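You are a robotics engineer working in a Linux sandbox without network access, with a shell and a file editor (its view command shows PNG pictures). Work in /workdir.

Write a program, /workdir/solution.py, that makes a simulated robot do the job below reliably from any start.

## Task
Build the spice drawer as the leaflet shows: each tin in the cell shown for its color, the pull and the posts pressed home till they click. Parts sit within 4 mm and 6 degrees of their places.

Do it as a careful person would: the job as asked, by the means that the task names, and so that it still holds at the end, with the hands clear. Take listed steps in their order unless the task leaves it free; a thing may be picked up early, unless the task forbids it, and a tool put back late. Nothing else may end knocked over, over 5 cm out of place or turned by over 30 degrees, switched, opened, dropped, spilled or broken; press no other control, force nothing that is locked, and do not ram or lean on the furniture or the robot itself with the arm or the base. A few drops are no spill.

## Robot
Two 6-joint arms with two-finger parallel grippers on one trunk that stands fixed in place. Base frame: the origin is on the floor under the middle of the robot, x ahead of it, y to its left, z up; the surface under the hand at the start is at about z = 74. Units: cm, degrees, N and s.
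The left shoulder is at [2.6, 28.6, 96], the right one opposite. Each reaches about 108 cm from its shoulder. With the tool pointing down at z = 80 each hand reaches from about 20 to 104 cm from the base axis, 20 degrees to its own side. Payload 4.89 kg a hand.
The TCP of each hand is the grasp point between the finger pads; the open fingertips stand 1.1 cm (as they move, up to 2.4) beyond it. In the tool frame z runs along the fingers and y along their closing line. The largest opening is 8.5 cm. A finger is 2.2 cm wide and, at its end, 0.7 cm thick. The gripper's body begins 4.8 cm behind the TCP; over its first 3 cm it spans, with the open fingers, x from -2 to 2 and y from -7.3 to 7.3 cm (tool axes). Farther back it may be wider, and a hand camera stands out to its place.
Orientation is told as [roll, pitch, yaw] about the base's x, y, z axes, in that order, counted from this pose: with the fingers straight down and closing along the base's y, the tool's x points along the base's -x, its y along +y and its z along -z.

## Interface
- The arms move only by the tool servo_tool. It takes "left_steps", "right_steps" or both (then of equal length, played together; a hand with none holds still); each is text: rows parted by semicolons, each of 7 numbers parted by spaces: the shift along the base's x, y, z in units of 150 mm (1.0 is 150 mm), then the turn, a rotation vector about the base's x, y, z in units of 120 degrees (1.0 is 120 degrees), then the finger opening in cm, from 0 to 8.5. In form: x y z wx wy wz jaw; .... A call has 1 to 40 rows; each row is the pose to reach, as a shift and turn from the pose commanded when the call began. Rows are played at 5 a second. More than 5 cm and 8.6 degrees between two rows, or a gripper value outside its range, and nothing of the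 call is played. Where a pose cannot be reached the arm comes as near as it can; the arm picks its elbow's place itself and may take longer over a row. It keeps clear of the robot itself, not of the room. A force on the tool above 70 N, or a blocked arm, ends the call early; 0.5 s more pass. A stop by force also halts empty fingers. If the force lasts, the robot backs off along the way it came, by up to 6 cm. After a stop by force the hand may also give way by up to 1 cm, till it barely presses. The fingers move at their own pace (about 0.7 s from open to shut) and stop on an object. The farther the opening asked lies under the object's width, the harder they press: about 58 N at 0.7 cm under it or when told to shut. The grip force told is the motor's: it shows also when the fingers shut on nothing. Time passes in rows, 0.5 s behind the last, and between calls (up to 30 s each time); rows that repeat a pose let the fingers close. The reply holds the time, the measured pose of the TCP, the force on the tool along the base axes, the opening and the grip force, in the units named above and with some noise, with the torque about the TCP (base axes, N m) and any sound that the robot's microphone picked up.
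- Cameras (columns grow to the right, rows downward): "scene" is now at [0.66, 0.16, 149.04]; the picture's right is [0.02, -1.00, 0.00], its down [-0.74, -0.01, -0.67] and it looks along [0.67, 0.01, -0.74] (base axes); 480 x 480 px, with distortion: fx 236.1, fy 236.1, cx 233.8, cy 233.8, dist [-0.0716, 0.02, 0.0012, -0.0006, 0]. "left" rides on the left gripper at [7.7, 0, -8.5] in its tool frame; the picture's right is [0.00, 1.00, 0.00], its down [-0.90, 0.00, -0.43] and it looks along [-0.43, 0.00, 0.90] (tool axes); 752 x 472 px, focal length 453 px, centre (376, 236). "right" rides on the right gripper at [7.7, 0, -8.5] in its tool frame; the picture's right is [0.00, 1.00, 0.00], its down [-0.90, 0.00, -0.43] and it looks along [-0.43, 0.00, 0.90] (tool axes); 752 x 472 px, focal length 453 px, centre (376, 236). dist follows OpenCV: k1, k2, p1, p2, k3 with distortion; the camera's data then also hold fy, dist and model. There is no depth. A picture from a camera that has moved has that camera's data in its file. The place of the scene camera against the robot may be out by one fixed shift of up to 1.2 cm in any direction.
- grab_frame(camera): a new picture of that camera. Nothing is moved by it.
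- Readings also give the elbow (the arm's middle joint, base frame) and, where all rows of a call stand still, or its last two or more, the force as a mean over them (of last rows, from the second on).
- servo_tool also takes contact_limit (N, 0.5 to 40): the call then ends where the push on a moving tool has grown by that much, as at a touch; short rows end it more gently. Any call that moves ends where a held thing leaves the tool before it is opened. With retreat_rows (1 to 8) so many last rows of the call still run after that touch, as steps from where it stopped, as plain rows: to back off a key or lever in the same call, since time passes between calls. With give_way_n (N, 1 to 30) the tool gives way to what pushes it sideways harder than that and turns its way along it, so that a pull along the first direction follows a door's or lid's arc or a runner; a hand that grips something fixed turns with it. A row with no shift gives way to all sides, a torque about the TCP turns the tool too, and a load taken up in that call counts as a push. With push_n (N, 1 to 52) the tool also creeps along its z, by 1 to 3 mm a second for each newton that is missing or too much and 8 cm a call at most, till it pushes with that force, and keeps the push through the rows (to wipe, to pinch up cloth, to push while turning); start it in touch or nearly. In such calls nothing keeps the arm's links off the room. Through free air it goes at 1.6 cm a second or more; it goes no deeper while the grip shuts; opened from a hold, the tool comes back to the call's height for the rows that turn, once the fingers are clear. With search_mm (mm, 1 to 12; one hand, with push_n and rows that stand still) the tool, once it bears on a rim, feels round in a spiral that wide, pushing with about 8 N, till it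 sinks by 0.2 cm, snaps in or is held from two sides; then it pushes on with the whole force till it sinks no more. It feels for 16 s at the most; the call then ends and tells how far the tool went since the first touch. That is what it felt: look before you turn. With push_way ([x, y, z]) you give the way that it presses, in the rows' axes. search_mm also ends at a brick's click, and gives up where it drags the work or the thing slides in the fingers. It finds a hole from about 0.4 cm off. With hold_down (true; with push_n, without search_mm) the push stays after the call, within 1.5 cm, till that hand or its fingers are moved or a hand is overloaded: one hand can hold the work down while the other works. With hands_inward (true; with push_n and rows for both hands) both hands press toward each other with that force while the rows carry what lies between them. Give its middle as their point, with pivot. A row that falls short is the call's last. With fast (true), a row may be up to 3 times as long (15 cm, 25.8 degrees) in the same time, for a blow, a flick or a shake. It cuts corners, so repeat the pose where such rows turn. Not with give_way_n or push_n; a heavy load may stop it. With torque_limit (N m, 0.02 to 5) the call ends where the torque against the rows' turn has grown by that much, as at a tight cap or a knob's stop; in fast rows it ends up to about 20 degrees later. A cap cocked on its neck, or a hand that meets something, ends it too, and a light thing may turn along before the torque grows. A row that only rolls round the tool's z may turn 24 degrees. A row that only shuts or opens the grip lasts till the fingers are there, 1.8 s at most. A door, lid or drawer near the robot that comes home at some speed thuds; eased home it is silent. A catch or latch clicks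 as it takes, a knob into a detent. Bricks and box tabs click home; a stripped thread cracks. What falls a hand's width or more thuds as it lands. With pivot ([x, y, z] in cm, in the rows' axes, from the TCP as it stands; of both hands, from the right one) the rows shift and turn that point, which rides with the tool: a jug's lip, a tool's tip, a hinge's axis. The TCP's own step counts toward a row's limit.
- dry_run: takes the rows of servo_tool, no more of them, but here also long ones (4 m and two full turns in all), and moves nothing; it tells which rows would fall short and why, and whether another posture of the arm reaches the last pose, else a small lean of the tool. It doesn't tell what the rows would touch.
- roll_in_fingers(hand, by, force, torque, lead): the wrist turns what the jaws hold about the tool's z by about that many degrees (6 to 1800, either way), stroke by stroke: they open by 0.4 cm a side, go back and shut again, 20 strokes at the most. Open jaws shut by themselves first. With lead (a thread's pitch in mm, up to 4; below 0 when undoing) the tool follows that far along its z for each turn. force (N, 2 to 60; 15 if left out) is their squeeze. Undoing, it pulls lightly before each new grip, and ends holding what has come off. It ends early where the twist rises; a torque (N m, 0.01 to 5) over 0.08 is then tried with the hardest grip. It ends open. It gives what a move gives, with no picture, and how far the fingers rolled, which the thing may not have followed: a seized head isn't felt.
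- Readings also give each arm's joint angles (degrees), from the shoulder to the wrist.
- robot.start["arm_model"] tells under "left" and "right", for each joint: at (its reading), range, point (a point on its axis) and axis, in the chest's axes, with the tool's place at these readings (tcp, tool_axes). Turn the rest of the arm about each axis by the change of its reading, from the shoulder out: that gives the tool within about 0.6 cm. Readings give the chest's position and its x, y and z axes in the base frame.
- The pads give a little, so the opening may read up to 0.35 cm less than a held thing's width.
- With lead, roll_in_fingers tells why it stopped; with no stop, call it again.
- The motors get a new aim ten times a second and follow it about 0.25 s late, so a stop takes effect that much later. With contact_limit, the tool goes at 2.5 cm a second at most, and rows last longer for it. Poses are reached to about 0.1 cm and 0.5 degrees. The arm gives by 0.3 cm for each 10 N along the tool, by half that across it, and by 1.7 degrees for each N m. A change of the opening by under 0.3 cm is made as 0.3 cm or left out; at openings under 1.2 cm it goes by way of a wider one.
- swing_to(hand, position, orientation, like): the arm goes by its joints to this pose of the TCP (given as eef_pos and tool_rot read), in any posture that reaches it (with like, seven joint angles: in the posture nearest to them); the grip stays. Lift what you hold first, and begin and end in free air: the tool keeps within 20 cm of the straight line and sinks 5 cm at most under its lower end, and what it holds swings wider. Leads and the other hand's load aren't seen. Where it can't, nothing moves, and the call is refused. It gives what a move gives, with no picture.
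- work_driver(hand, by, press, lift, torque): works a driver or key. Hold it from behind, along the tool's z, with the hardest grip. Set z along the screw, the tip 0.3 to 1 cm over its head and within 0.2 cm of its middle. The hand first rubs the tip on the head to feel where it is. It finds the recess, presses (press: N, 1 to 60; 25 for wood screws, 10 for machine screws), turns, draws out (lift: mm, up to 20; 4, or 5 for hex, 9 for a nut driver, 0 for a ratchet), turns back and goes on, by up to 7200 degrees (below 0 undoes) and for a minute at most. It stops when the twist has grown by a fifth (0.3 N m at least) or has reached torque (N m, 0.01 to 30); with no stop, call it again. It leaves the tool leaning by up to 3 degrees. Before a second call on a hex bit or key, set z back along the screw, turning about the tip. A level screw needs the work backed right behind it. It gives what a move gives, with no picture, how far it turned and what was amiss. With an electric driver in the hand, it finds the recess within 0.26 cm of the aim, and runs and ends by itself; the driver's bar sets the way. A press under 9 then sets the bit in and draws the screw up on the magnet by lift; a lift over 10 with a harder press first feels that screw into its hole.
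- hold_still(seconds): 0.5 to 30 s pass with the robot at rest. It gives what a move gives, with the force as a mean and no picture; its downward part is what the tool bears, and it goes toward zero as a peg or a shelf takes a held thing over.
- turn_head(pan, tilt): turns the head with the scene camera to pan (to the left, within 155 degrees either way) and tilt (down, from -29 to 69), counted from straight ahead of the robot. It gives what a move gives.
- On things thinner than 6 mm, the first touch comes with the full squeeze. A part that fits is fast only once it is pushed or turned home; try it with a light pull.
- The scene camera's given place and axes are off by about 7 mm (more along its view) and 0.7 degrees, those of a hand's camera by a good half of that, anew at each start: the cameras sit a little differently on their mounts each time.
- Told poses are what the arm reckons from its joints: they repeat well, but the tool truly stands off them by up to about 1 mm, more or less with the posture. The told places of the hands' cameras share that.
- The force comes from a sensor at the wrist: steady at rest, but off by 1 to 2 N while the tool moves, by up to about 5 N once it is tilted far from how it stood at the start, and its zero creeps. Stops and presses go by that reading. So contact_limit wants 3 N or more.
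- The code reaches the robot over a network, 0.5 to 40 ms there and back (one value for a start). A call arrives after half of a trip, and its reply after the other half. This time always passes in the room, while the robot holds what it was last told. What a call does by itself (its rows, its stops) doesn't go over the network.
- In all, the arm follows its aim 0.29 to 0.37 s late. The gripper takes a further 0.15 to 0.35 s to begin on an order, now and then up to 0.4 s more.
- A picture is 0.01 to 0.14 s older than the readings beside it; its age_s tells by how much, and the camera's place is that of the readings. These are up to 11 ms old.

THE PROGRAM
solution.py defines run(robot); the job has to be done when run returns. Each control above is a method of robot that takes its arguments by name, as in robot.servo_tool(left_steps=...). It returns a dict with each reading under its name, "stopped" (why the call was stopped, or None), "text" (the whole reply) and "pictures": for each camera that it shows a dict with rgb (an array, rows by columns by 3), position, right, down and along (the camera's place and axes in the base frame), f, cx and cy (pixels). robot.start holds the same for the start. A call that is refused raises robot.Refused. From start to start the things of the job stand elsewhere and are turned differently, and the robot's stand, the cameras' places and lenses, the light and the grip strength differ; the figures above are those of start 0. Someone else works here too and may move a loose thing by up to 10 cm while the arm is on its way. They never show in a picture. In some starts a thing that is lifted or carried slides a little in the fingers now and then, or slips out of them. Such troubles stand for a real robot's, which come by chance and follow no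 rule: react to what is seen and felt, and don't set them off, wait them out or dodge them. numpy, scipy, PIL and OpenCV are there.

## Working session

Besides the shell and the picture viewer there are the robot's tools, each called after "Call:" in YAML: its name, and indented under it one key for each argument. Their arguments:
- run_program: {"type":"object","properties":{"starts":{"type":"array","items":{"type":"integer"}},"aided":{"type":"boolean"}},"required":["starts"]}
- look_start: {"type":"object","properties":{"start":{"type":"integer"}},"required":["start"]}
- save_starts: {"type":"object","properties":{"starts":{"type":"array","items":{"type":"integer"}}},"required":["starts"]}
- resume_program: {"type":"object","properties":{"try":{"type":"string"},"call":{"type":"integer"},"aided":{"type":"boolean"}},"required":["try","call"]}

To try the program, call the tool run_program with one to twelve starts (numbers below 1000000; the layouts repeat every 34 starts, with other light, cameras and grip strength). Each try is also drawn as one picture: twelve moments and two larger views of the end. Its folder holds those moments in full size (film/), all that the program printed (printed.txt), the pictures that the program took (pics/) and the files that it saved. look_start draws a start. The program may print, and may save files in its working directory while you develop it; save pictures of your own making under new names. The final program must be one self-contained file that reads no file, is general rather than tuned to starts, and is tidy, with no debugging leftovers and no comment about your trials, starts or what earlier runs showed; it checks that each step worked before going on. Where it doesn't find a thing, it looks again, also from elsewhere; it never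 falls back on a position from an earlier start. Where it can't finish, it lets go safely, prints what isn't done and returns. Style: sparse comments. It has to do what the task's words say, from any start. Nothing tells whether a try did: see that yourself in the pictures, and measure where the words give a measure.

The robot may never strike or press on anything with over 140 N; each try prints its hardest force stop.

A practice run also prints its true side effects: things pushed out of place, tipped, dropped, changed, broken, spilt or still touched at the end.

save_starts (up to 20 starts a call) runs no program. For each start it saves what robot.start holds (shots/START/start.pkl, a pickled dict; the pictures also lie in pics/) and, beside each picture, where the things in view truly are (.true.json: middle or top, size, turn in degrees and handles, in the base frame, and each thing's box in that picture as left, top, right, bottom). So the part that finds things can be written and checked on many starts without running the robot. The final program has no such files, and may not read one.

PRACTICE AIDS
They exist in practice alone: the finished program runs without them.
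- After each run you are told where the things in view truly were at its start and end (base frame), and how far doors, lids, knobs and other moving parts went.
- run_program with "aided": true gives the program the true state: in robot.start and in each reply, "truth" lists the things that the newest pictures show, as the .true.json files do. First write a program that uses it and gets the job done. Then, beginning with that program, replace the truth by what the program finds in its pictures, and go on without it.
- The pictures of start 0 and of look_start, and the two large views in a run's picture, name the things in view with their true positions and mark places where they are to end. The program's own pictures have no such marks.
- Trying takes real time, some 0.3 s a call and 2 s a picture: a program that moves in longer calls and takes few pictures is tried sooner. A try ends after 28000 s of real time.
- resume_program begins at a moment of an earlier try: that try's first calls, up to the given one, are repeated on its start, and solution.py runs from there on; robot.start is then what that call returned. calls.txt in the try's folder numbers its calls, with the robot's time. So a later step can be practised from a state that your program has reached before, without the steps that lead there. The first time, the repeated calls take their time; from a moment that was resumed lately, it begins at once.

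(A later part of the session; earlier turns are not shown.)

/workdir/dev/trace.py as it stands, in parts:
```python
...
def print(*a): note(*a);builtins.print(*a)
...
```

```bash
cd /workdir/runs; grep -h -B0 "pressed home" 02[013]_start*/log.txt | tr -s ' ' | tr '\n' ';'; echo; for d in 02[13]_start*; do awk -v d=$d '/^=====/{p=($2=="pull")} p&&/contact_limit.: 10/{l=$0} p&&/^  left/{s=l; lf=$2; n=0; pr=""} p&&/^  press -?[0-9]/{pr=pr" "$2"/"$(NF-1)$NF} p&&/^seated/{sub(/.*F /,"",s); sub(/ w .*/,"",s); print d, lf, s, pr, "|", $7,$8,$9,$10,$11,$12,$13}' $d/log.txt | sed -E 's/ +/ /g' | cut -c5-200; done
```

```text
 pressed home 0.13 0;--; pressed home 0.02 0;--; pressed home 0.02 0;--; pressed home 0.24 0;--; pressed home -0.02 0;--; pressed home 0.06 1;--; pressed home 0.0 0;--; pressed home 0.2 0;--; pressed home 0.0 0;--; pressed home 0.05 0;--; pressed home 0.0 0;--; pressed home -0.06 0;--; pressed home 0.0 0;
start41 0.05 [-0.9 -1.3 5. ] M [ 0.21 -0.07 -0.07] 0.0/15.2]0 -0.11/22.6]1 | [-0.01 -0.06 0.13 0. 0.2 0.26] 
start46 0.1 [-1.5 -0.4 5.9] M [ 0.04 -0.08 -0.02] -0.01/]0 -0.03/26.6]0 -0.1/33.1]1 | [ 0. -0.1 0.11 0. 2.39 -0.14]
start52 0.12 [-1.2 0.6 4.6] M [-0.1 -0.11 0.01] 0.0/12.5]0 -0.02/22.7]0 -0.03/30.4]0 -0.13/38.5]1 | [-0.09 -0.01 -0.12 -0. 0.69 -0.03] 
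start53 0.11 [-0.4 0.1 4.1] M [-0.05 0.03 -0.01] -0.02/15.7]0 -0.14/24.7]1 | [ 0.13 -0.06 -0.25 0. 0.13 -0.32]
start54 0.17 [-1.2 0. 7.9] M [0.16 0.01 0.07] -0.01/16.2]0 -0.02/24.6]0 -0.13/32.7]1 | [-0.04 -0.1 0.08 0. 0.39 0.03] 
start56 0.12 [ 0.2 -1. 5.1] M [0.02 0.11 0.06] -0.01/12.4]0 -0.01/18.9]0 -0.03/27.5]0 -0.11/32.9]1 | [ 0.07 0.02 -0.16 -0. -0.6 -0.32]
start58 0.09 [-0.4 -0.6 6.5] M [-0.09 0.07 -0.01] 0.0/]0 -0.02/27.2]0 -0.04/35.2]0 -0.12/42.7]1 | [ 0.05 0.05 -0. 0. 1.76 0.25]
start61 0.12 [ 0.5 -0.2 4.1] M [0.08 0.09 0.01] -0.01/12.1]0 -0.02/19.6]0 -0.12/25.7]1 | [-0.07 -0.03 -0.11 -0. -0.55 -0.15] 
start62 0.13 [-0.8 -0.1 4. ] M [-0.03 -0.02 0. ] -0.01/13.8]0 -0.02/21.7]0 -0.14/29.4]1 | [-0.04 0.01 0.03 0. -1.41 0.01] 
start64 0.12 [0.5 0.8 4.9] M [-0.06 0.04 0.02] -0.04/14.2]0 -0.06/21.7]0 -0.13/29.1]1 | [-0.01 -0.02 0.08 0. 0.21 0.02] 
start66 0.11 [-0.6 -0.2 4.6] M [-0.02 0.06 0. ] -0.01/12.8]0 -0.03/23.2]0 -0.04/32.1]0 -0.17/]1 | [ 0.01 -0.16 -0.29 0. 2.24 0.09]
start103 0.15 [0.6 1.2 4.7] M [ 0.03 0.31 -0.01] -0.15/10.3]0 -0.19/]0 -0.2/25.4]0 -0.22/32.6]0 -0.26/42.4]0 -0.37/43.3]0 -0.47/]0 -0.64/44.5]0 | [-0.08 -0.03 -0.02 -0. 2.22 -0.17] 
start107 0.45 [ 0.6 -0.2 0.9] M [0.04 0.07 0.02] -0.01/8.8]0 -0.02/19.1]0 -0.04/27.3]0 -0.16/36.2]1 | [ 0.02 -0.07 0.1 0. -0.04 0.53]
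start110 0.14 [-0.1 -0.3 6.5] M [ 0.04 0.05 -0.01] -0.02/15.5]0 -0.13/23.4]1 | [-0.04 -0.07 0.09 0. -0.31 -0.09] 
start113 0.08 [-1.6 0. 4.9] M [ 0.04 -0.01 -0.01] -0.02/15.1]0 -0.09/21.8]1 | [-0.13 -0.09 0.13 0. 0.02 0.31] 
start116 0.07 [-0.7 -0.6 4.3] M [0.12 0.03 0.05] -0.01/13.2]0 -0.02/20.9]0 -0.13/28.7]1 | [ 0.13 -0.1 -0.45 0. -1.66 0.04]
start119 0.12 [-1.6 1. 5.1] M [-0.19 -0.11 0. ] -0.01/15.5]0 -0.03/23.9]0 -0.12/30.4]1 | [-0. -0.02 0.08 0. -0.1 0.27] 
start123 0.07 [-1.2 0.4 4.6] M [ 0.04 -0.21 0. ] -0.02/]0 -0.1/22.6]1 | [ 0.25 -0.08 -0.58 -0. -2.07 -0.08]
start125 0.12 [-0.1 -1.5 8. ] M [ 0.18 -0.03 -0.11] -0.01/16.1]0 -0.13/]1 | [-0.01 -0.09 0.07 0. 0.14 0. ]
start128 0.12 [-1.3 -0.6 3.3] M [ 0.05 -0.07 -0.02] -0.01/14.2]0 -0.02/21.3]0 -0.05/29.1]0 -0.18/36.8]1 | [-0.01 -0.02 0.09 0. -0.12 0.2 ]
start133 0.12 [-1.3 -0.3 5.4] M [-0.08 -0.09 0. ] -0.01/14.9]0 -0.02/22.5]0 -0.13/30.3]1 | [-0.07 -0.06 -0.42 0. 3.76 -0.45] 
start135 0.1 [ 0.7 -1. 3.9] M [0.16 0.11 0.06] -0.01/11.7]0 -0.01/]0 -0.02/25.3]0 -0.04/31.5]0 -0.18/]1 | [ 0.14 -0.15 -0.12 -0. 3.01 -0.71]
```

```bash
cd /workdir/runs; awk '/^===== long/{n++} n==2,/in hand #126/' 023_start133/log.txt | sed -E 's/ +/ /g' | cut -c1-200 | grep -E -v "^ depth" | grep -E -v "^ ~.*w [0-9.]+ $" | head -30; echo; grep -h "^in hand" 02[013]_start*/log.txt | python3 -c "
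import sys,re,numpy as np
R=np.array([[float(x) for x in re.findall(r'-?\d+\.?\d*',l)] for l in sys.stdin])
d=R[:,6]-R[:,1]
print(len(R),np.histogram(d,[-1,0,.05,.1,.15,.2,.25,.3,.35,.4,1]))"; for d in 02[013]_start*; do awk -v d=$d '/^chose/{c=$2" "$3;k=0} /^in hand/{k++; if ($(0)~/loose/){split($0,a,"loose "); if (a[2]-$5>0.17 && a[2]-$5<=0.33) print d,c,k,$0}}' $d/log.txt | sed -E 's/ +/ /g'; done | cut -c5-
```

```text
===== long divider
chose long divider right 6.4 w 0.6 grip [-3.2 0. -0.29] [180. 30. 0.] at [-96.68 30. -0. ] 2.2 0
sight long divider #91 q 0.69 n 79 [ 0.13 -0.13 1.2 ]
 ~93 t: 194.4 r [94.46 -3.68 79.75] [-95.6 30. -0.1] e [0.06 0.11] F [ 0.1 -0.6 2.1] M [-0.1 0.06 0.02] w 2.15 {'contact_limit': 5} 
in hand #97 q 0.66 n 37 [-0. -0. -0.2] loose 0.63 [-0.04 0.1 -2.16]
box q 0.85 n 208 [ 0.01 0.01 -0.04 -0.03] [0. 0. 0.01 0.02]
 ~99 t: 205.1 r [79.23 1.97 86.16] [-85.2 29.8 -0.2] e [0.06 0.3 ] F [ 0.7 -0.8 1.1] M [-0.06 0. -0.03] w 0.59 {'contact_limit': 6} 
in hand #100 q 0.60 n 37 [ 0.01 -0.01 -0.22] loose 0.69 [ 0.11 -0.78 2.47]
base q 0.82 n 94 [-0.01 -0.01 -0.04 -0.01] [0. 0. 0.01 0.02]
 ~108 t: 214.9 r [79.25 2.14 84.16] [-85. 30. 0.1] e [4.36 0.33] F [0.9 2.5 1.7] M [-0.09 0.09 0.01] w 0.59 {'contact_limit': 10} stopped in row 5 (right hand): touch
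 left 4.21
in hand #111 q 0.53 n 37 [ 0. -0.01 0.05] loose 0.58 [ 0.34 -0.55 4.2 ]
box q 0.83 n 206 [ 0.03 0.03 -0.04 0. ] [0. 0.01 0.01 0.02]
 ~113 t: 221.1 r [79.35 1.98 86.15] [-85. 29.8 -0.1] e [0.08 0.42] F [ 0.2 -0.5 1.3] M [-0.09 0.03 0.01] w 0.59 {'contact_limit': 6} 
in hand #114 q 0.53 n 37 [ 0. -0.01 -0.27] loose 0.64 [ 0.11 -0.3 2.12]
base q 0.81 n 93 [-0. -0.02 -0.06 0.01] [0. 0. 0.01 0.02]
 ~123 t: 232.3 r [79.36 1.99 83.55] [-85. 29.8 -0.1] e [3.75 0. ] F [ 0.4 -1.2 0.8] M [0.01 0.06 0.01] w 0.59 {'contact_limit': 10} stopped in row 8 (right hand): touch
 left 3.6
in hand #126 q 0.45 n 37 [ 0. -0.01 0.02] loose 0.64 [ 0.21 -0.65 4.85]
 SLID
box q 0.82 n 208 [ 0. 0. -0.04 0. ] [0. 0. 0.01 0.02]
 ~128 t: 238.7 r [79.31 1.67 86.53] [-85.1 35. 0.2] e [0.03 0.29] F [-0.2 -0.8 1.3] M [-0.08 0. -0.03] w 0.59 {'contact_limit': 6} 
in hand #129 q 0.62 n 49 [ 0.01 -0. -0.09] loose 0.63 [0.02 0.07 1.68]
base q 0.82 n 113 [-0.01 -0.02 -0.04 -0.02] [0.01 0. 0.01 0.02]
 ~137 t: 249.4 r [79.23 1.79 83.25] [-85. 34.6 0.3] e [3.09 0.41] F [0.7 0.1 2.5] M [ 0.18 0.09 -0.06] w 0.59 {'contact_limit': 10} stopped in row 10 (right hand): touch
 left 2.94
TROUBLE the long divider would not go in
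in hand #140 q 0.53 n 49 [ 0. -0. 0.14] loose 0.57 [ 0.14 -0.33 11.81]
 ~141 t: 255.0 r [94.39 -3.9 82.49] [-95.7 35.1 0.2] e [0.09 0.44] F [ 0.5 -0.4 2.6] M [ 0.05 -0.03 -0.07] w 0.59 {'contact_limit': 5} 
 sweep 0 0.3

1246 (array([ 69, 462, 299, 157, 126,  47,  47,  20,  16,   3]), array([-1.  ,  0.  ,  0.05,  0.1 ,  0.15,  0.2 ,  0.25,  0.3 ,  0.35,
        0.4 ,  1.  ]))
start34 front left 1 in hand #163 q 0.73 n 21 [-0. -0.03 0. ] loose 0.90 [-0.04 0. -0.38]
start34 front left 2 in hand #166 q 0.71 n 21 [-0. -0.02 -0.09] loose 0.90 [-0.05 0.07 0.89]
start34 pull left 2 in hand #192 q 0.57 n 47 [-0.04 -0.05 -0.13] loose 0.79 [-0.11 -0.11 0.54]
start36 long divider 1 in hand #48 q 0.52 n 31 [-0. -0.04 -0.08] loose 0.75 [ 0.07 -0.48 -1.8 ]
start36 long divider 2 in hand #51 q 0.50 n 30 [-0. -0.04 -0.22] loose 0.76 [ 0.07 -0.57 -3.83]
start36 short divider 1 in hand #102 q 0.63 n 24 [ 0. 0.01 -0.07] loose 0.80 [-0.05 -0. -2.37]
start36 short divider 2 in hand #153 q 0.56 n 24 [ 0. -0.06 -0.1 ] loose 0.75 [-0.01 0.12 -1.72]
start36 yellow tin 1 in hand #282 q 0.64 n 44 [-0.11 -0.06 0. ] loose 0.90 [-0.13 -0.13 -2.18]
start36 yellow tin 2 in hand #285 q 0.60 n 44 [-0.11 -0.07 0. ] loose 0.83 [-0.13 -0.14 -2.31]
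start37 short divider 1 in hand #126 q 0.62 n 24 [-0. -0.04 0.17] loose 0.79 [-0.17 -0.62 -3.7 ]
start37 short divider 1 in hand #152 q 0.69 n 25 [ 0. -0.04 0.32] loose 0.87 [ 0.25 -0.96 4.69]
start37 front left 1 in hand #179 q 0.64 n 22 [-0. 0.08 0.09] loose 0.86 [-0.08 -0.23 -0.5 ]
start37 front left 2 in hand #182 q 0.61 n 22 [-0. 0.09 -0.05] loose 0.90 [-0.08 -0.14 0.64]
start37 red tin 2 in hand #310 q 0.57 n 57 [-0.18 0. 0. ] loose 0.74 [-0.13 -0.11 0.37]
start38 long divider 2 in hand #74 q 0.38 n 44 [-0.01 0.09 -0.26] loose 0.63 [-0.03 -1.29 -0.1 ]
start38 long divider 3 in hand #86 q 0.37 n 44 [-0.01 0.09 -0.15] loose 0.62 [-0.05 -1.31 0.11]
start38 pull left 5 in hand #250 q 0.42 n 47 [-0.03 0.01 0.1 ] loose 0.64 [-0.05 0.13 -0.61]
start38 pull left 3 in hand #501 q 0.37 n 47 [-0.03 -0. -0.16] loose 0.59 [-0.14 -0.01 -0.06]
start38 pull left 4 in hand #504 q 0.40 n 47 [-0.02 0.03 0.28] loose 0.66 [-0.2 -0.11 0.89]
start38 pull left 6 in hand #522 q 0.39 n 47 [-0.02 0.02 0.35] loose 0.64 [-0.2 -0.1 1.06]
start38 pull left 5 in hand #609 q 0.37 n 48 [-0.02 -0. -0.28] loose 0.59 [-0.18 -0.1 0.72]
start38 pull left 6 in hand #612 q 0.41 n 48 [-0.03 -0.01 -0.19] loose 0.61 [-0.11 0.03 -0.18]
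start38 pull left 2 in hand #662 q 0.43 n 47 [-0. -0.01 0. ] loose 0.64 [-0.15 -0.39 0.79]
start38 pull left 4 in hand #679 q 0.38 n 47 [-0. 0.03 -0.01] loose 0.64 [-0.07 -0.22 -0.35]
start38 pull left 6 in hand #698 q 0.47 n 47 [-0.01 -0.01 -0.22] loose 0.65 [-0.09 -0.19 0.05]
start38 pull left 3 in hand #765 q 0.40 n 47 [-0.03 -0.03 -0.31] loose 0.59 [-0.06 0.1 -0.86]
start38 pull left 4 in hand #768 q 0.39 n 47 [-0.01 -0.01 0.31] loose 0.62 [-0.17 -0.1 0.74]
start38 pull left 5 in hand #783 q 0.38 n 48 [-0.02 -0.05 -0.12] loose 0.59 [-0.12 0.03 0.05]
start38 pull left 6 in hand #786 q 0.33 n 47 [-0.01 -0.02 0.24] loose 0.65 [-0.18 -0.09 0.81]
start38 pull left 2 in hand #836 q 0.38 n 47 [-0.02 0.03 -0.19] loose 0.56 [-0.13 -0.13 1.16]
start38 pull left 3 in hand #852 q 0.31 n 47 [-0.03 0.03 -0.04] loose 0.51 [-0.14 -0.02 -0.22]
start38 pull left 5 in hand #874 q 0.31 n 47 [-0.01 0.03 -0.03] loose 0.56 [-0.2 -0.1 0.51]
start38 pull left 6 in hand #877 q 0.43 n 47 [-0.01 0.06 0.2 ] loose 0.61 [-0.19 -0.1 0.55]
start40 front left 1 in hand #165 q 0.56 n 20 [-0.01 0.05 0.08] loose 0.88 [0.04 0.17 0.42]
start40 front left 2 in hand #168 q 0.62 n 21 [-0.01 0.07 -0.17] loose 0.90 [0.03 0.16 0.52]
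start40 pull left 2 in hand #192 q 0.56 n 38 [-0.01 0.07 -0.21] loose 0.80 [-0.14 -0.13 4.97]
start40 rail right 2 in hand #458 q 0.67 n 32 [0.01 0.09 0.07] loose 0.90 [ 0.06 0.17 -0.4 ]
start43 front left 1 in hand #185 q 0.62 n 21 [-0.01 -0.03 0.03] loose 0.91 [-0.07 -0.09 0.32]
start43 pull left 1 in hand #211 q 0.49 n 38 [-0.02 0. -0.18] loose 0.76 [-0.07 -0.28 -2.26]
start43 pull left 2 in hand #214 q 0.48 n 38 [-0.02 -0.01 -0.33] loose 0.80 [-0.17 -0.41 4.93]
start43 green tin 2 in hand #292 q 0.58 n 56 [-0.09 -0.02 0. ] loose 0.75 [-0.04 -0.14 -0.04]
start44 front left 1 in hand #166 q 0.71 n 21 [0.01 0.01 0.01] loose 0.93 [-0.03 -0.08 0.48]
start44 front left 2 in hand #169 q 0.64 n 21 [0.01 0. 0.06] loose 0.92 [-0.04 -0.07 0.83]
start44 pull left 1 in hand #190 q 0.51 n 48 [-0.02 0.03 0.06] loose 0.75 [-0.11 -0.12 0.17]
start44 yellow tin 1 in hand #246 q 0.61 n 56 [ 0.01 -0.01 0. ] loose 0.78 [ 0.06 -0.19 0.21]
start46 long divider 1 in hand #84 q 0.53 n 33 [-0. 0. -0.1] loose 0.77 [-0.13 0.34 0.49]
start46 short divider 1 in hand #109 q 0.70 n 24 [ 0. -0.01 -0.06] loose 0.90 [-0.11 0.57 -0.22]
start46 short divider 1 in hand #135 q 0.62 n 25 [-0. 0.02 0.07] loose 0.85 [0.14 0.59 0.19]
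start46 short divider 2 in hand #138 q 0.55 n 25 [-0. 0.03 0.11] loose 0.78 [0.12 0.54 0.08]
start46 short divider 1 in hand #160 q 0.66 n 24 [-0. 0.01 -0.02] loose 0.88 [-0.03 0.51 -0.27]
start46 front left 2 in hand #200 q 0.48 n 23 [-0.01 -0.06 -0.02] loose 0.77 [-0.21 0.4 -0.34]
start46 pull left 2 in hand #225 q 0.36 n 47 [-0.03 0.06 0.05] loose 0.62 [0. 0.19 0.46]
start46 pull left 3 in hand #240 q 0.41 n 48 [-0.03 -0.01 -0.14] loose 0.65 [ 0. 0.2 -1.03]
start46 pull left 4 in hand #243 q 0.34 n 48 [-0.03 -0.01 -0.14] loose 0.67 [ 0.01 0.22 -1.2 ]
start46 pull left 5 in hand #260 q 0.33 n 48 [-0.03 -0. -0.07] loose 0.64 [ 0. 0.2 -0.44]
start46 pull left 6 in hand #263 q 0.34 n 48 [-0.03 -0.01 -0.09] loose 0.66 [ 0.01 0.21 -0.59]
start46 pull left 3 in hand #331 q 0.31 n 46 [-0.03 -0. -0.08] loose 0.64 [-0. 0.2 -0.42]
start46 pull left 4 in hand #334 q 0.35 n 46 [-0.03 -0.01 -0.09] loose 0.66 [-0.01 0.2 -0.53]
start46 pull left 5 in hand #349 q 0.25 n 46 [-0. -0.01 -0.15] loose 0.54 [-0.02 0.21 -1.07]
start46 pull left 6 in hand #352 q 0.30 n 46 [-0.02 -0.01 -0.05] loose 0.63 [-0.01 0.22 -1.25]
start46 pull left 4 in hand #418 q 0.44 n 46 [-0.02 0. 0.04] loose 0.65 [ 0.03 0.17 -0.71]
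start46 pull left 5 in hand #435 q 0.45 n 46 [-0.01 0. 0.06] loose 0.63 [0.04 0.18 0.23]
start46 pull left 6 in hand #438 q 0.49 n 46 [-0.01 -0. -0.03] loose 0.69 [0.04 0.17 0.18]
start46 pull left 1 in hand #484 q 0.42 n 47 [-0.02 -0. 0.12] loose 0.62 [0.03 0.19 0.15]
start46 pull left 2 in hand #487 q 0.44 n 47 [-0.01 -0.01 0.09] loose 0.67 [0.03 0.2 0.12]
start46 pull left 4 in hand #505 q 0.44 n 47 [ 0.01 -0.01 -0.01] loose 0.64 [ 0.04 0.22 -0.58]
start46 pull left 5 in hand #522 q 0.39 n 47 [-0.02 -0. -0.04] loose 0.62 [ 0.02 0.22 -1.36]
start46 pull left 6 in hand #525 q 0.37 n 47 [-0.01 -0.01 -0.17] loose 0.58 [ 0.03 0.25 -1.54]
start46 pull left 1 in hand #573 q 0.37 n 46 [-0.03 -0.03 -0.1 ] loose 0.60 [-0. 0.16 0.11]
start46 pull left 2 in hand #576 q 0.35 n 46 [-0.03 -0.03 -0.09] loose 0.63 [-0.01 0.16 0.08]
start46 pull left 3 in hand #590 q 0.46 n 46 [-0.02 -0.03 -0.08] loose 0.64 [-0.03 0.17 -1.02]
start46 pull left 4 in hand #593 q 0.36 n 46 [-0.02 -0.04 -0.16] loose 0.61 [-0.01 0.19 -1.15]
start46 pull left 5 in hand #612 q 0.37 n 46 [-0.02 -0.03 -0.06] loose 0.63 [-0.01 0.21 -0.11]
start46 pull left 6 in hand #615 q 0.33 n 47 [-0.02 -0.04 -0.08] loose 0.66 [-0.01 0.21 -0.23]
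start46 pull left 1 in hand #660 q 0.43 n 46 [0.02 0.06 0.08] loose 0.61 [0.01 0.18 0.14]
start46 pull left 2 in hand #663 q 0.40 n 46 [0.01 0.06 0.12] loose 0.59 [0.02 0.2 0.05]
start46 pull left 3 in hand #678 q 0.38 n 46 [-0.02 0.05 0.08] loose 0.62 [ 0.01 0.2 -0.65]
start46 pull left 4 in hand #681 q 0.39 n 46 [-0.02 0.05 0.08] loose 0.59 [ 0.01 0.2 -0.64]
start46 pull left 5 in hand #698 q 0.40 n 46 [-0.03 0.04 -0.06] loose 0.61 [-0. 0.23 -1.95]
start46 pull left 6 in hand #701 q 0.33 n 46 [-0.02 0.05 -0.03] loose 0.64 [-0.01 0.23 -2.07]
start46 pull left 1 in hand #754 q 0.38 n 48 [-0.02 -0. -0.04] loose 0.63 [-0. 0.17 0.11]
start46 pull left 2 in hand #757 q 0.41 n 48 [-0.03 -0. -0.13] loose 0.64 [0. 0.17 0.02]
start46 pull left 3 in hand #773 q 0.34 n 48 [-0.04 -0. -0.16] loose 0.65 [-0.01 0.18 -0.71]
start46 pull left 4 in hand #776 q 0.38 n 48 [-0.03 -0.01 -0.24] loose 0.64 [ 0. 0.19 -0.81]
start46 pull left 5 in hand #795 q 0.36 n 48 [-0.03 -0.01 -0.15] loose 0.63 [-0. 0.2 -0.25]
start46 pull left 6 in hand #798 q 0.36 n 47 [-0.03 -0.01 -0.11] loose 0.65 [ 0.01 0.21 -0.31]
start46 pull left 1 in hand #843 q 0.44 n 47 [-0.03 -0.04 0.17] loose 0.68 [0.01 0.18 0.07]
start46 pull left 2 in hand #846 q 0.44 n 47 [-0.03 -0.04 0.21] loose 0.69 [0.01 0.18 0.06]
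start46 pull left 3 in hand #860 q 0.37 n 48 [-0.04 -0.05 -0.1 ] loose 0.63 [-0.01 0.19 -1.03]
start46 pull left 4 in hand #863 q 0.34 n 48 [-0.04 -0.05 -0.19] loose 0.66 [-0. 0.2 -1.13]
start46 pull left 5 in hand #880 q 0.33 n 47 [-0.02 -0.05 -0.14] loose 0.61 [ 0.01 0.21 -0.18]
start46 pull left 6 in hand #883 q 0.35 n 47 [-0.03 -0.05 -0.14] loose 0.66 [ 0.01 0.21 -0.29]
start46 pull left 1 in hand #927 q 0.43 n 46 [0. 0.02 0.05] loose 0.64 [0.05 0.16 0.13]
start46 pull left 2 in hand #930 q 0.46 n 47 [0.01 0.01 0.02] loose 0.65 [0.06 0.16 0.18]
start47 rail right 2 in hand #493 q 0.63 n 38 [-0.01 -0.05 0.13] loose 0.82 [-0.11 -0.2 2.47]
start50 long divider 1 in hand #50 q 0.62 n 34 [0. 0.06 0.01] loose 0.80 [ 0. -0.23 2.53]
start50 long divider 2 in hand #53 q 0.60 n 34 [ 0.01 0.07 -0.04] loose 0.77 [ 0.02 -0.16 3.77]
start50 yellow tin 2 in hand #250 q 0.58 n 58 [-0. -0.02 0. ] loose 0.75 [ 0.03 -0.11 0.14]
start50 rail right 2 in hand #436 q 0.65 n 29 [0. 0.06 0.22] loose 0.84 [ 0.09 -0.17 0.2 ]
start41 short divider 2 in hand #97 q 0.60 n 30 [-0. -0.05 0.03] loose 0.78 [-0.17 -0.42 -0.65]
start46 long divider 2 in hand #86 q 0.49 n 31 [-0. 0.02 0.05] loose 0.66 [-0.01 0.09 1.61]
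start46 short divider 1 in hand #155 q 0.72 n 25 [ 0. 0. -0.14] loose 0.89 [-0.05 0.3 -0.21]
start46 front left 2 in hand #183 q 0.64 n 21 [-0.01 0.04 0.03] loose 0.91 [0.02 0.16 0.28]
start46 pull left 1 in hand #204 q 0.39 n 47 [-0.02 0.02 -0.1 ] loose 0.59 [-0.17 -0.05 0.06]
start52 long divider 1 in hand #45 q 0.51 n 33 [-0. 0.01 0.19] loose 0.70 [-0.18 -0.58 1.96]
start52 short divider 1 in hand #140 q 0.70 n 26 [-0. 0.04 -0.09] loose 0.89 [-0.14 0.34 0.1 ]
start52 front left 1 in hand #166 q 0.76 n 21 [-0. 0.04 -0.05] loose 0.93 [-0.09 0.13 -0.55]
start53 long divider 1 in hand #47 q 0.49 n 47 [-0. -0. -0.28] loose 0.69 [ 0.06 -0.86 -3.97]
start53 front right 1 in hand #177 q 0.61 n 21 [-0.01 0.05 0. ] loose 0.88 [-0. -0.1 -0.08]
start53 front right 2 in hand #180 q 0.51 n 21 [-0.01 0.05 -0.02] loose 0.78 [-0. -0.11 -0.11]
start53 pull right 1 in hand #236 q 0.49 n 47 [-0.02 0. -0.13] loose 0.70 [-0. -0.11 0.35]
start53 pull right 2 in hand #239 q 0.52 n 47 [0.02 0.01 0.04] loose 0.71 [ 0.05 -0.12 0.78]
start53 yellow tin 2 in hand #292 q 0.52 n 58 [ 0.07 -0. 0. ] loose 0.72 [ 0.1 -0.2 0.26]
start53 green tin 1 in hand #314 q 0.60 n 58 [0.02 0.04 0. ] loose 0.78 [ 0.07 -0.19 0.38]
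start53 green tin 2 in hand #317 q 0.55 n 58 [0.03 0.03 0. ] loose 0.73 [ 0.07 -0.2 0.11]
start53 post right 2 in hand #448 q 0.48 n 30 [-0.12 0.09 0. ] loose 0.66 [ 0.1 -0.23 0.43]
start54 yellow tin 1 in hand #281 q 0.56 n 58 [0.02 0.05 0. ] loose 0.74 [ 0.07 -0.18 0.4 ]
start56 front left 1 in hand #173 q 0.61 n 23 [-0. 0. 0.16] loose 0.86 [ 0.04 0.1 -0.42]
start56 rail right 2 in hand #443 q 0.66 n 39 [0. 0.04 0.18] loose 0.84 [-0.03 0.19 0.42]
start58 long divider 1 in hand #48 q 0.66 n 35 [-0.01 0. -0.09] loose 0.84 [-0.08 -0.06 1.57]
start58 long divider 2 in hand #51 q 0.67 n 35 [-0.01 0. -0.11] loose 0.85 [-0.08 -0.06 1.53]
start58 long divider 2 in hand #75 q 0.47 n 34 [-0. 0. -0.18] loose 0.69 [-0.03 -0.72 -1.12]
start61 short divider 1 in hand #139 q 0.64 n 30 [ 0. -0. 0.15] loose 0.81 [-0.19 -0.72 -1. ]
start61 blue tin 1 in hand #221 q 0.50 n 58 [-0.01 -0. 0. ] loose 0.70 [ 0.04 -0.12 0.17]
start62 short divider 2 in hand #96 q 0.60 n 27 [ 0. 0.02 -0.02] loose 0.78 [0.11 0.23 0.29]
start62 front left 2 in hand #167 q 0.63 n 19 [-0. -0.05 0.01] loose 0.84 [-0.07 0.05 -0.51]
start62 rail right 1 in hand #465 q 0.58 n 31 [-0.01 0.03 0.1 ] loose 0.76 [-0.07 0.09 -1.25]
start64 rail right 2 in hand #471 q 0.54 n 29 [-0.01 0.04 -0.1 ] loose 0.75 [ 0.08 -0.24 -0.9 ]
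start66 short divider 1 in hand #119 q 0.68 n 30 [-0.01 -0.01 0.01] loose 0.86 [0.15 0.57 0.63]
start66 short divider 1 in hand #142 q 0.64 n 30 [-0. 0.07 0.16] loose 0.81 [0.15 0.58 0.62]
start66 front left 1 in hand #166 q 0.71 n 24 [-0.01 0.08 0.01] loose 0.89 [-0.06 -0.04 0.41]
start66 front left 2 in hand #169 q 0.70 n 24 [-0.01 0.09 -0.11] loose 0.89 [-0.06 -0.08 0.1 ]
start66 green tin 1 in hand #300 q 0.56 n 58 [ 0.01 -0.04 0. ] loose 0.75 [ 0.06 -0.14 -0.03]
start66 red tin 2 in hand #327 q 0.57 n 16 [ 0.03 -0.05 0. ] loose 0.80 [ 0.03 -0.1 2.87]
start103 front left 1 in hand #172 q 0.71 n 22 [-0. 0.04 -0.04] loose 0.90 [-0.09 -0.04 0.29]
start103 front left 2 in hand #175 q 0.62 n 22 [-0. 0.04 0.03] loose 0.81 [-0.09 0.01 1.04]
start107 pull left 1 in hand #189 q 0.38 n 47 [ 0. 0.07 -0.26] loose 0.66 [ 0.03 -0.39 0.74]
start107 pull left 2 in hand #192 q 0.43 n 47 [ 0. 0.06 -0.27] loose 0.72 [ 0.09 -0.29 -0.14]
start107 yellow tin 1 in hand #242 q 0.57 n 60 [-0.09 -0.08 0. ] loose 0.75 [-0.05 -0.12 0.14]
start107 green tin 1 in hand #265 q 0.51 n 60 [ 0.05 -0.13 0. ] loose 0.69 [ 0.08 -0.13 0.14]
start107 red tin 1 in hand #289 q 0.42 n 60 [ 0.05 -0.06 0. ] loose 0.61 [ 0.11 -0.14 -0.73]
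start107 red tin 2 in hand #292 q 0.48 n 60 [ 0.04 -0.07 0. ] loose 0.67 [ 0.08 -0.11 -0.36]
start107 post right 1 in hand #312 q 0.53 n 37 [-0.14 -0.11 0. ] loose 0.72 [ 0.04 -0.21 -0.11]
start107 post right 2 in hand #315 q 0.65 n 37 [-0.15 -0.11 0. ] loose 0.85 [ 0.04 -0.21 -0.03]
start107 rail right 2 in hand #435 q 0.51 n 29 [-0. -0.12 0.1 ] loose 0.69 [-0.11 0.22 -0.16]
start110 front left 1 in hand #173 q 0.63 n 21 [-0.01 -0.01 -0.06] loose 0.86 [-0.05 0.08 -1.33]
start110 front left 2 in hand #176 q 0.54 n 21 [-0. 0.01 0.03] loose 0.81 [-0.03 0. -1.08]
start110 green tin 1 in hand #274 q 0.61 n 16 [ 0.01 -0.02 0. ] loose 0.83 [ 0. -0.09 -0.51]
start110 green tin 2 in hand #277 q 0.70 n 16 [ 0.01 -0.04 0. ] loose 0.88 [ 0. -0.09 -0.66]
start113 short divider 1 in hand #160 q 0.59 n 34 [-0. -0.01 -0.08] loose 0.76 [-0.25 -1.01 -1.78]
start113 yellow tin 1 in hand #288 q 0.51 n 20 [-0.03 -0.02 0. ] loose 0.70 [-0.03 -0.12 0.56]
start113 yellow tin 2 in hand #291 q 0.46 n 20 [-0.04 -0.01 0. ] loose 0.74 [-0.05 -0.14 -1.5 ]
start113 post right 1 in hand #447 q 0.31 n 32 [-0.24 0.12 0. ] loose 0.61 [ 0.22 -0.73 0.92]
start113 rail right 2 in hand #503 q 0.50 n 44 [0.01 0.04 0.16] loose 0.69 [ 0.11 -0.03 1.19]
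start116 green tin 1 in hand #345 q 0.52 n 49 [-0.14 -0.02 0. ] loose 0.73 [ 0.06 -0.47 -3.13]
start116 green tin 2 in hand #348 q 0.45 n 53 [-0.03 -0.12 0. ] loose 0.73 [ 0.06 -0.44 -3. ]
start119 front left 2 in hand #168 q 0.68 n 21 [ 0.01 -0.05 0.02] loose 0.94 [ 0.01 -0.03 0.71]
start123 front left 1 in hand #165 q 0.67 n 21 [ 0. -0.06 -0.01] loose 0.93 [ 0.03 -0.1 -0.19]
start123 red tin 1 in hand #351 q 0.44 n 58 [-0.06 -0.04 0. ] loose 0.66 [ 0. -0.45 0.33]
start123 red tin 2 in hand #354 q 0.38 n 58 [-0.19 0.02 0. ] loose 0.65 [-0.01 -0.78 0.54]
start123 rail right 1 in hand #497 q 0.61 n 29 [0.01 0.01 0.12] loose 0.86 [-0.09 -0.08 -0.34]
start123 rail right 2 in hand #500 q 0.59 n 29 [0.01 0.02 0.08] loose 0.85 [-0.08 0.04 -1.42]
start125 pull left 2 in hand #240 q 0.67 n 15 [-0. -0.02 -0.03] loose 0.97 [ 0.04 -0.45 -0.15]
start125 blue tin 1 in hand #265 q 0.51 n 53 [-0.05 -0. 0. ] loose 0.68 [-0.04 -0.14 0.23]
start125 green tin 1 in hand #314 q 0.52 n 57 [-0.05 -0.01 0. ] loose 0.70 [-0.04 -0.12 -0.21]
start128 front left 1 in hand #214 q 0.75 n 23 [ 0. -0.01 0.11] loose 0.92 [ 0.05 -0.05 0.18]
start128 front left 2 in hand #217 q 0.60 n 23 [ 0. -0.01 0.11] loose 0.85 [ 0.05 -0.07 0.23]
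start128 red tin 1 in hand #342 q 0.40 n 57 [-0.32 0.08 0. ] loose 0.71 [-0.18 -0.47 0.28]
start128 red tin 2 in hand #345 q 0.49 n 56 [-0.21 0. 0. ] loose 0.77 [-0.17 -0.48 0.35]
start131 short divider 7 in hand #191 q 0.64 n 17 [ 0. -0.03 -0. ] loose 0.96 [ 0. -0.84 -1.71]
start131 short divider 1 in hand #302 q 0.60 n 26 [-0. 0.09 -0.22] loose 0.86 [-0.17 -0.2 -0.48]
start131 short divider 1 in hand #377 q 0.52 n 24 [-0. -0.07 0.09] loose 0.81 [-0.15 -1.17 -1.53]
start131 short divider 1 in hand #464 q 0.59 n 25 [-0. 0.05 0. ] loose 0.81 [-0.3 -0.77 -0.78]
start133 long divider 1 in hand #72 q 0.53 n 33 [-0. -0.03 0.16] loose 0.71 [-0.1 -0.18 5.05]
start133 long divider 2 in hand #75 q 0.55 n 33 [ 0. -0.03 0.11] loose 0.74 [-0.1 -0.15 4.67]
start133 long divider 5 in hand #126 q 0.45 n 37 [ 0. -0.01 0.02] loose 0.64 [ 0.21 -0.65 4.85]
start133 short divider 1 in hand #209 q 0.60 n 30 [-0. -0.03 -0.21] loose 0.82 [-0.68 0.25 -0.26]
start133 short divider 2 in hand #212 q 0.63 n 30 [-0. -0.02 -0.16] loose 0.81 [-0.64 0.14 -0.18]
start133 short divider 3 in hand #227 q 0.59 n 30 [-0. -0.03 -0.2 ] loose 0.85 [-0.64 0.16 0.8 ]
start135 long divider 1 in hand #46 q 0.61 n 38 [-0. 0.03 -0.18] loose 0.82 [ 0.01 -0.57 0.14]
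start135 long divider 2 in hand #49 q 0.63 n 38 [-0. 0.04 -0.21] loose 0.89 [ 0.02 -0.5 1.15]
start135 front right 1 in hand #206 q 0.67 n 24 [-0. 0.02 0.05] loose 0.85 [-0.08 -0.04 -1.48]
start135 green tin 1 in hand #314 q 0.43 n 58 [ 0. -0.01 0. ] loose 0.68 [ 0.04 -1.33 0.2 ]
start135 green tin 2 in hand #317 q 0.50 n 58 [-0.02 -0.03 0. ] loose 0.70 [ 0. -1.3 0.14]
```

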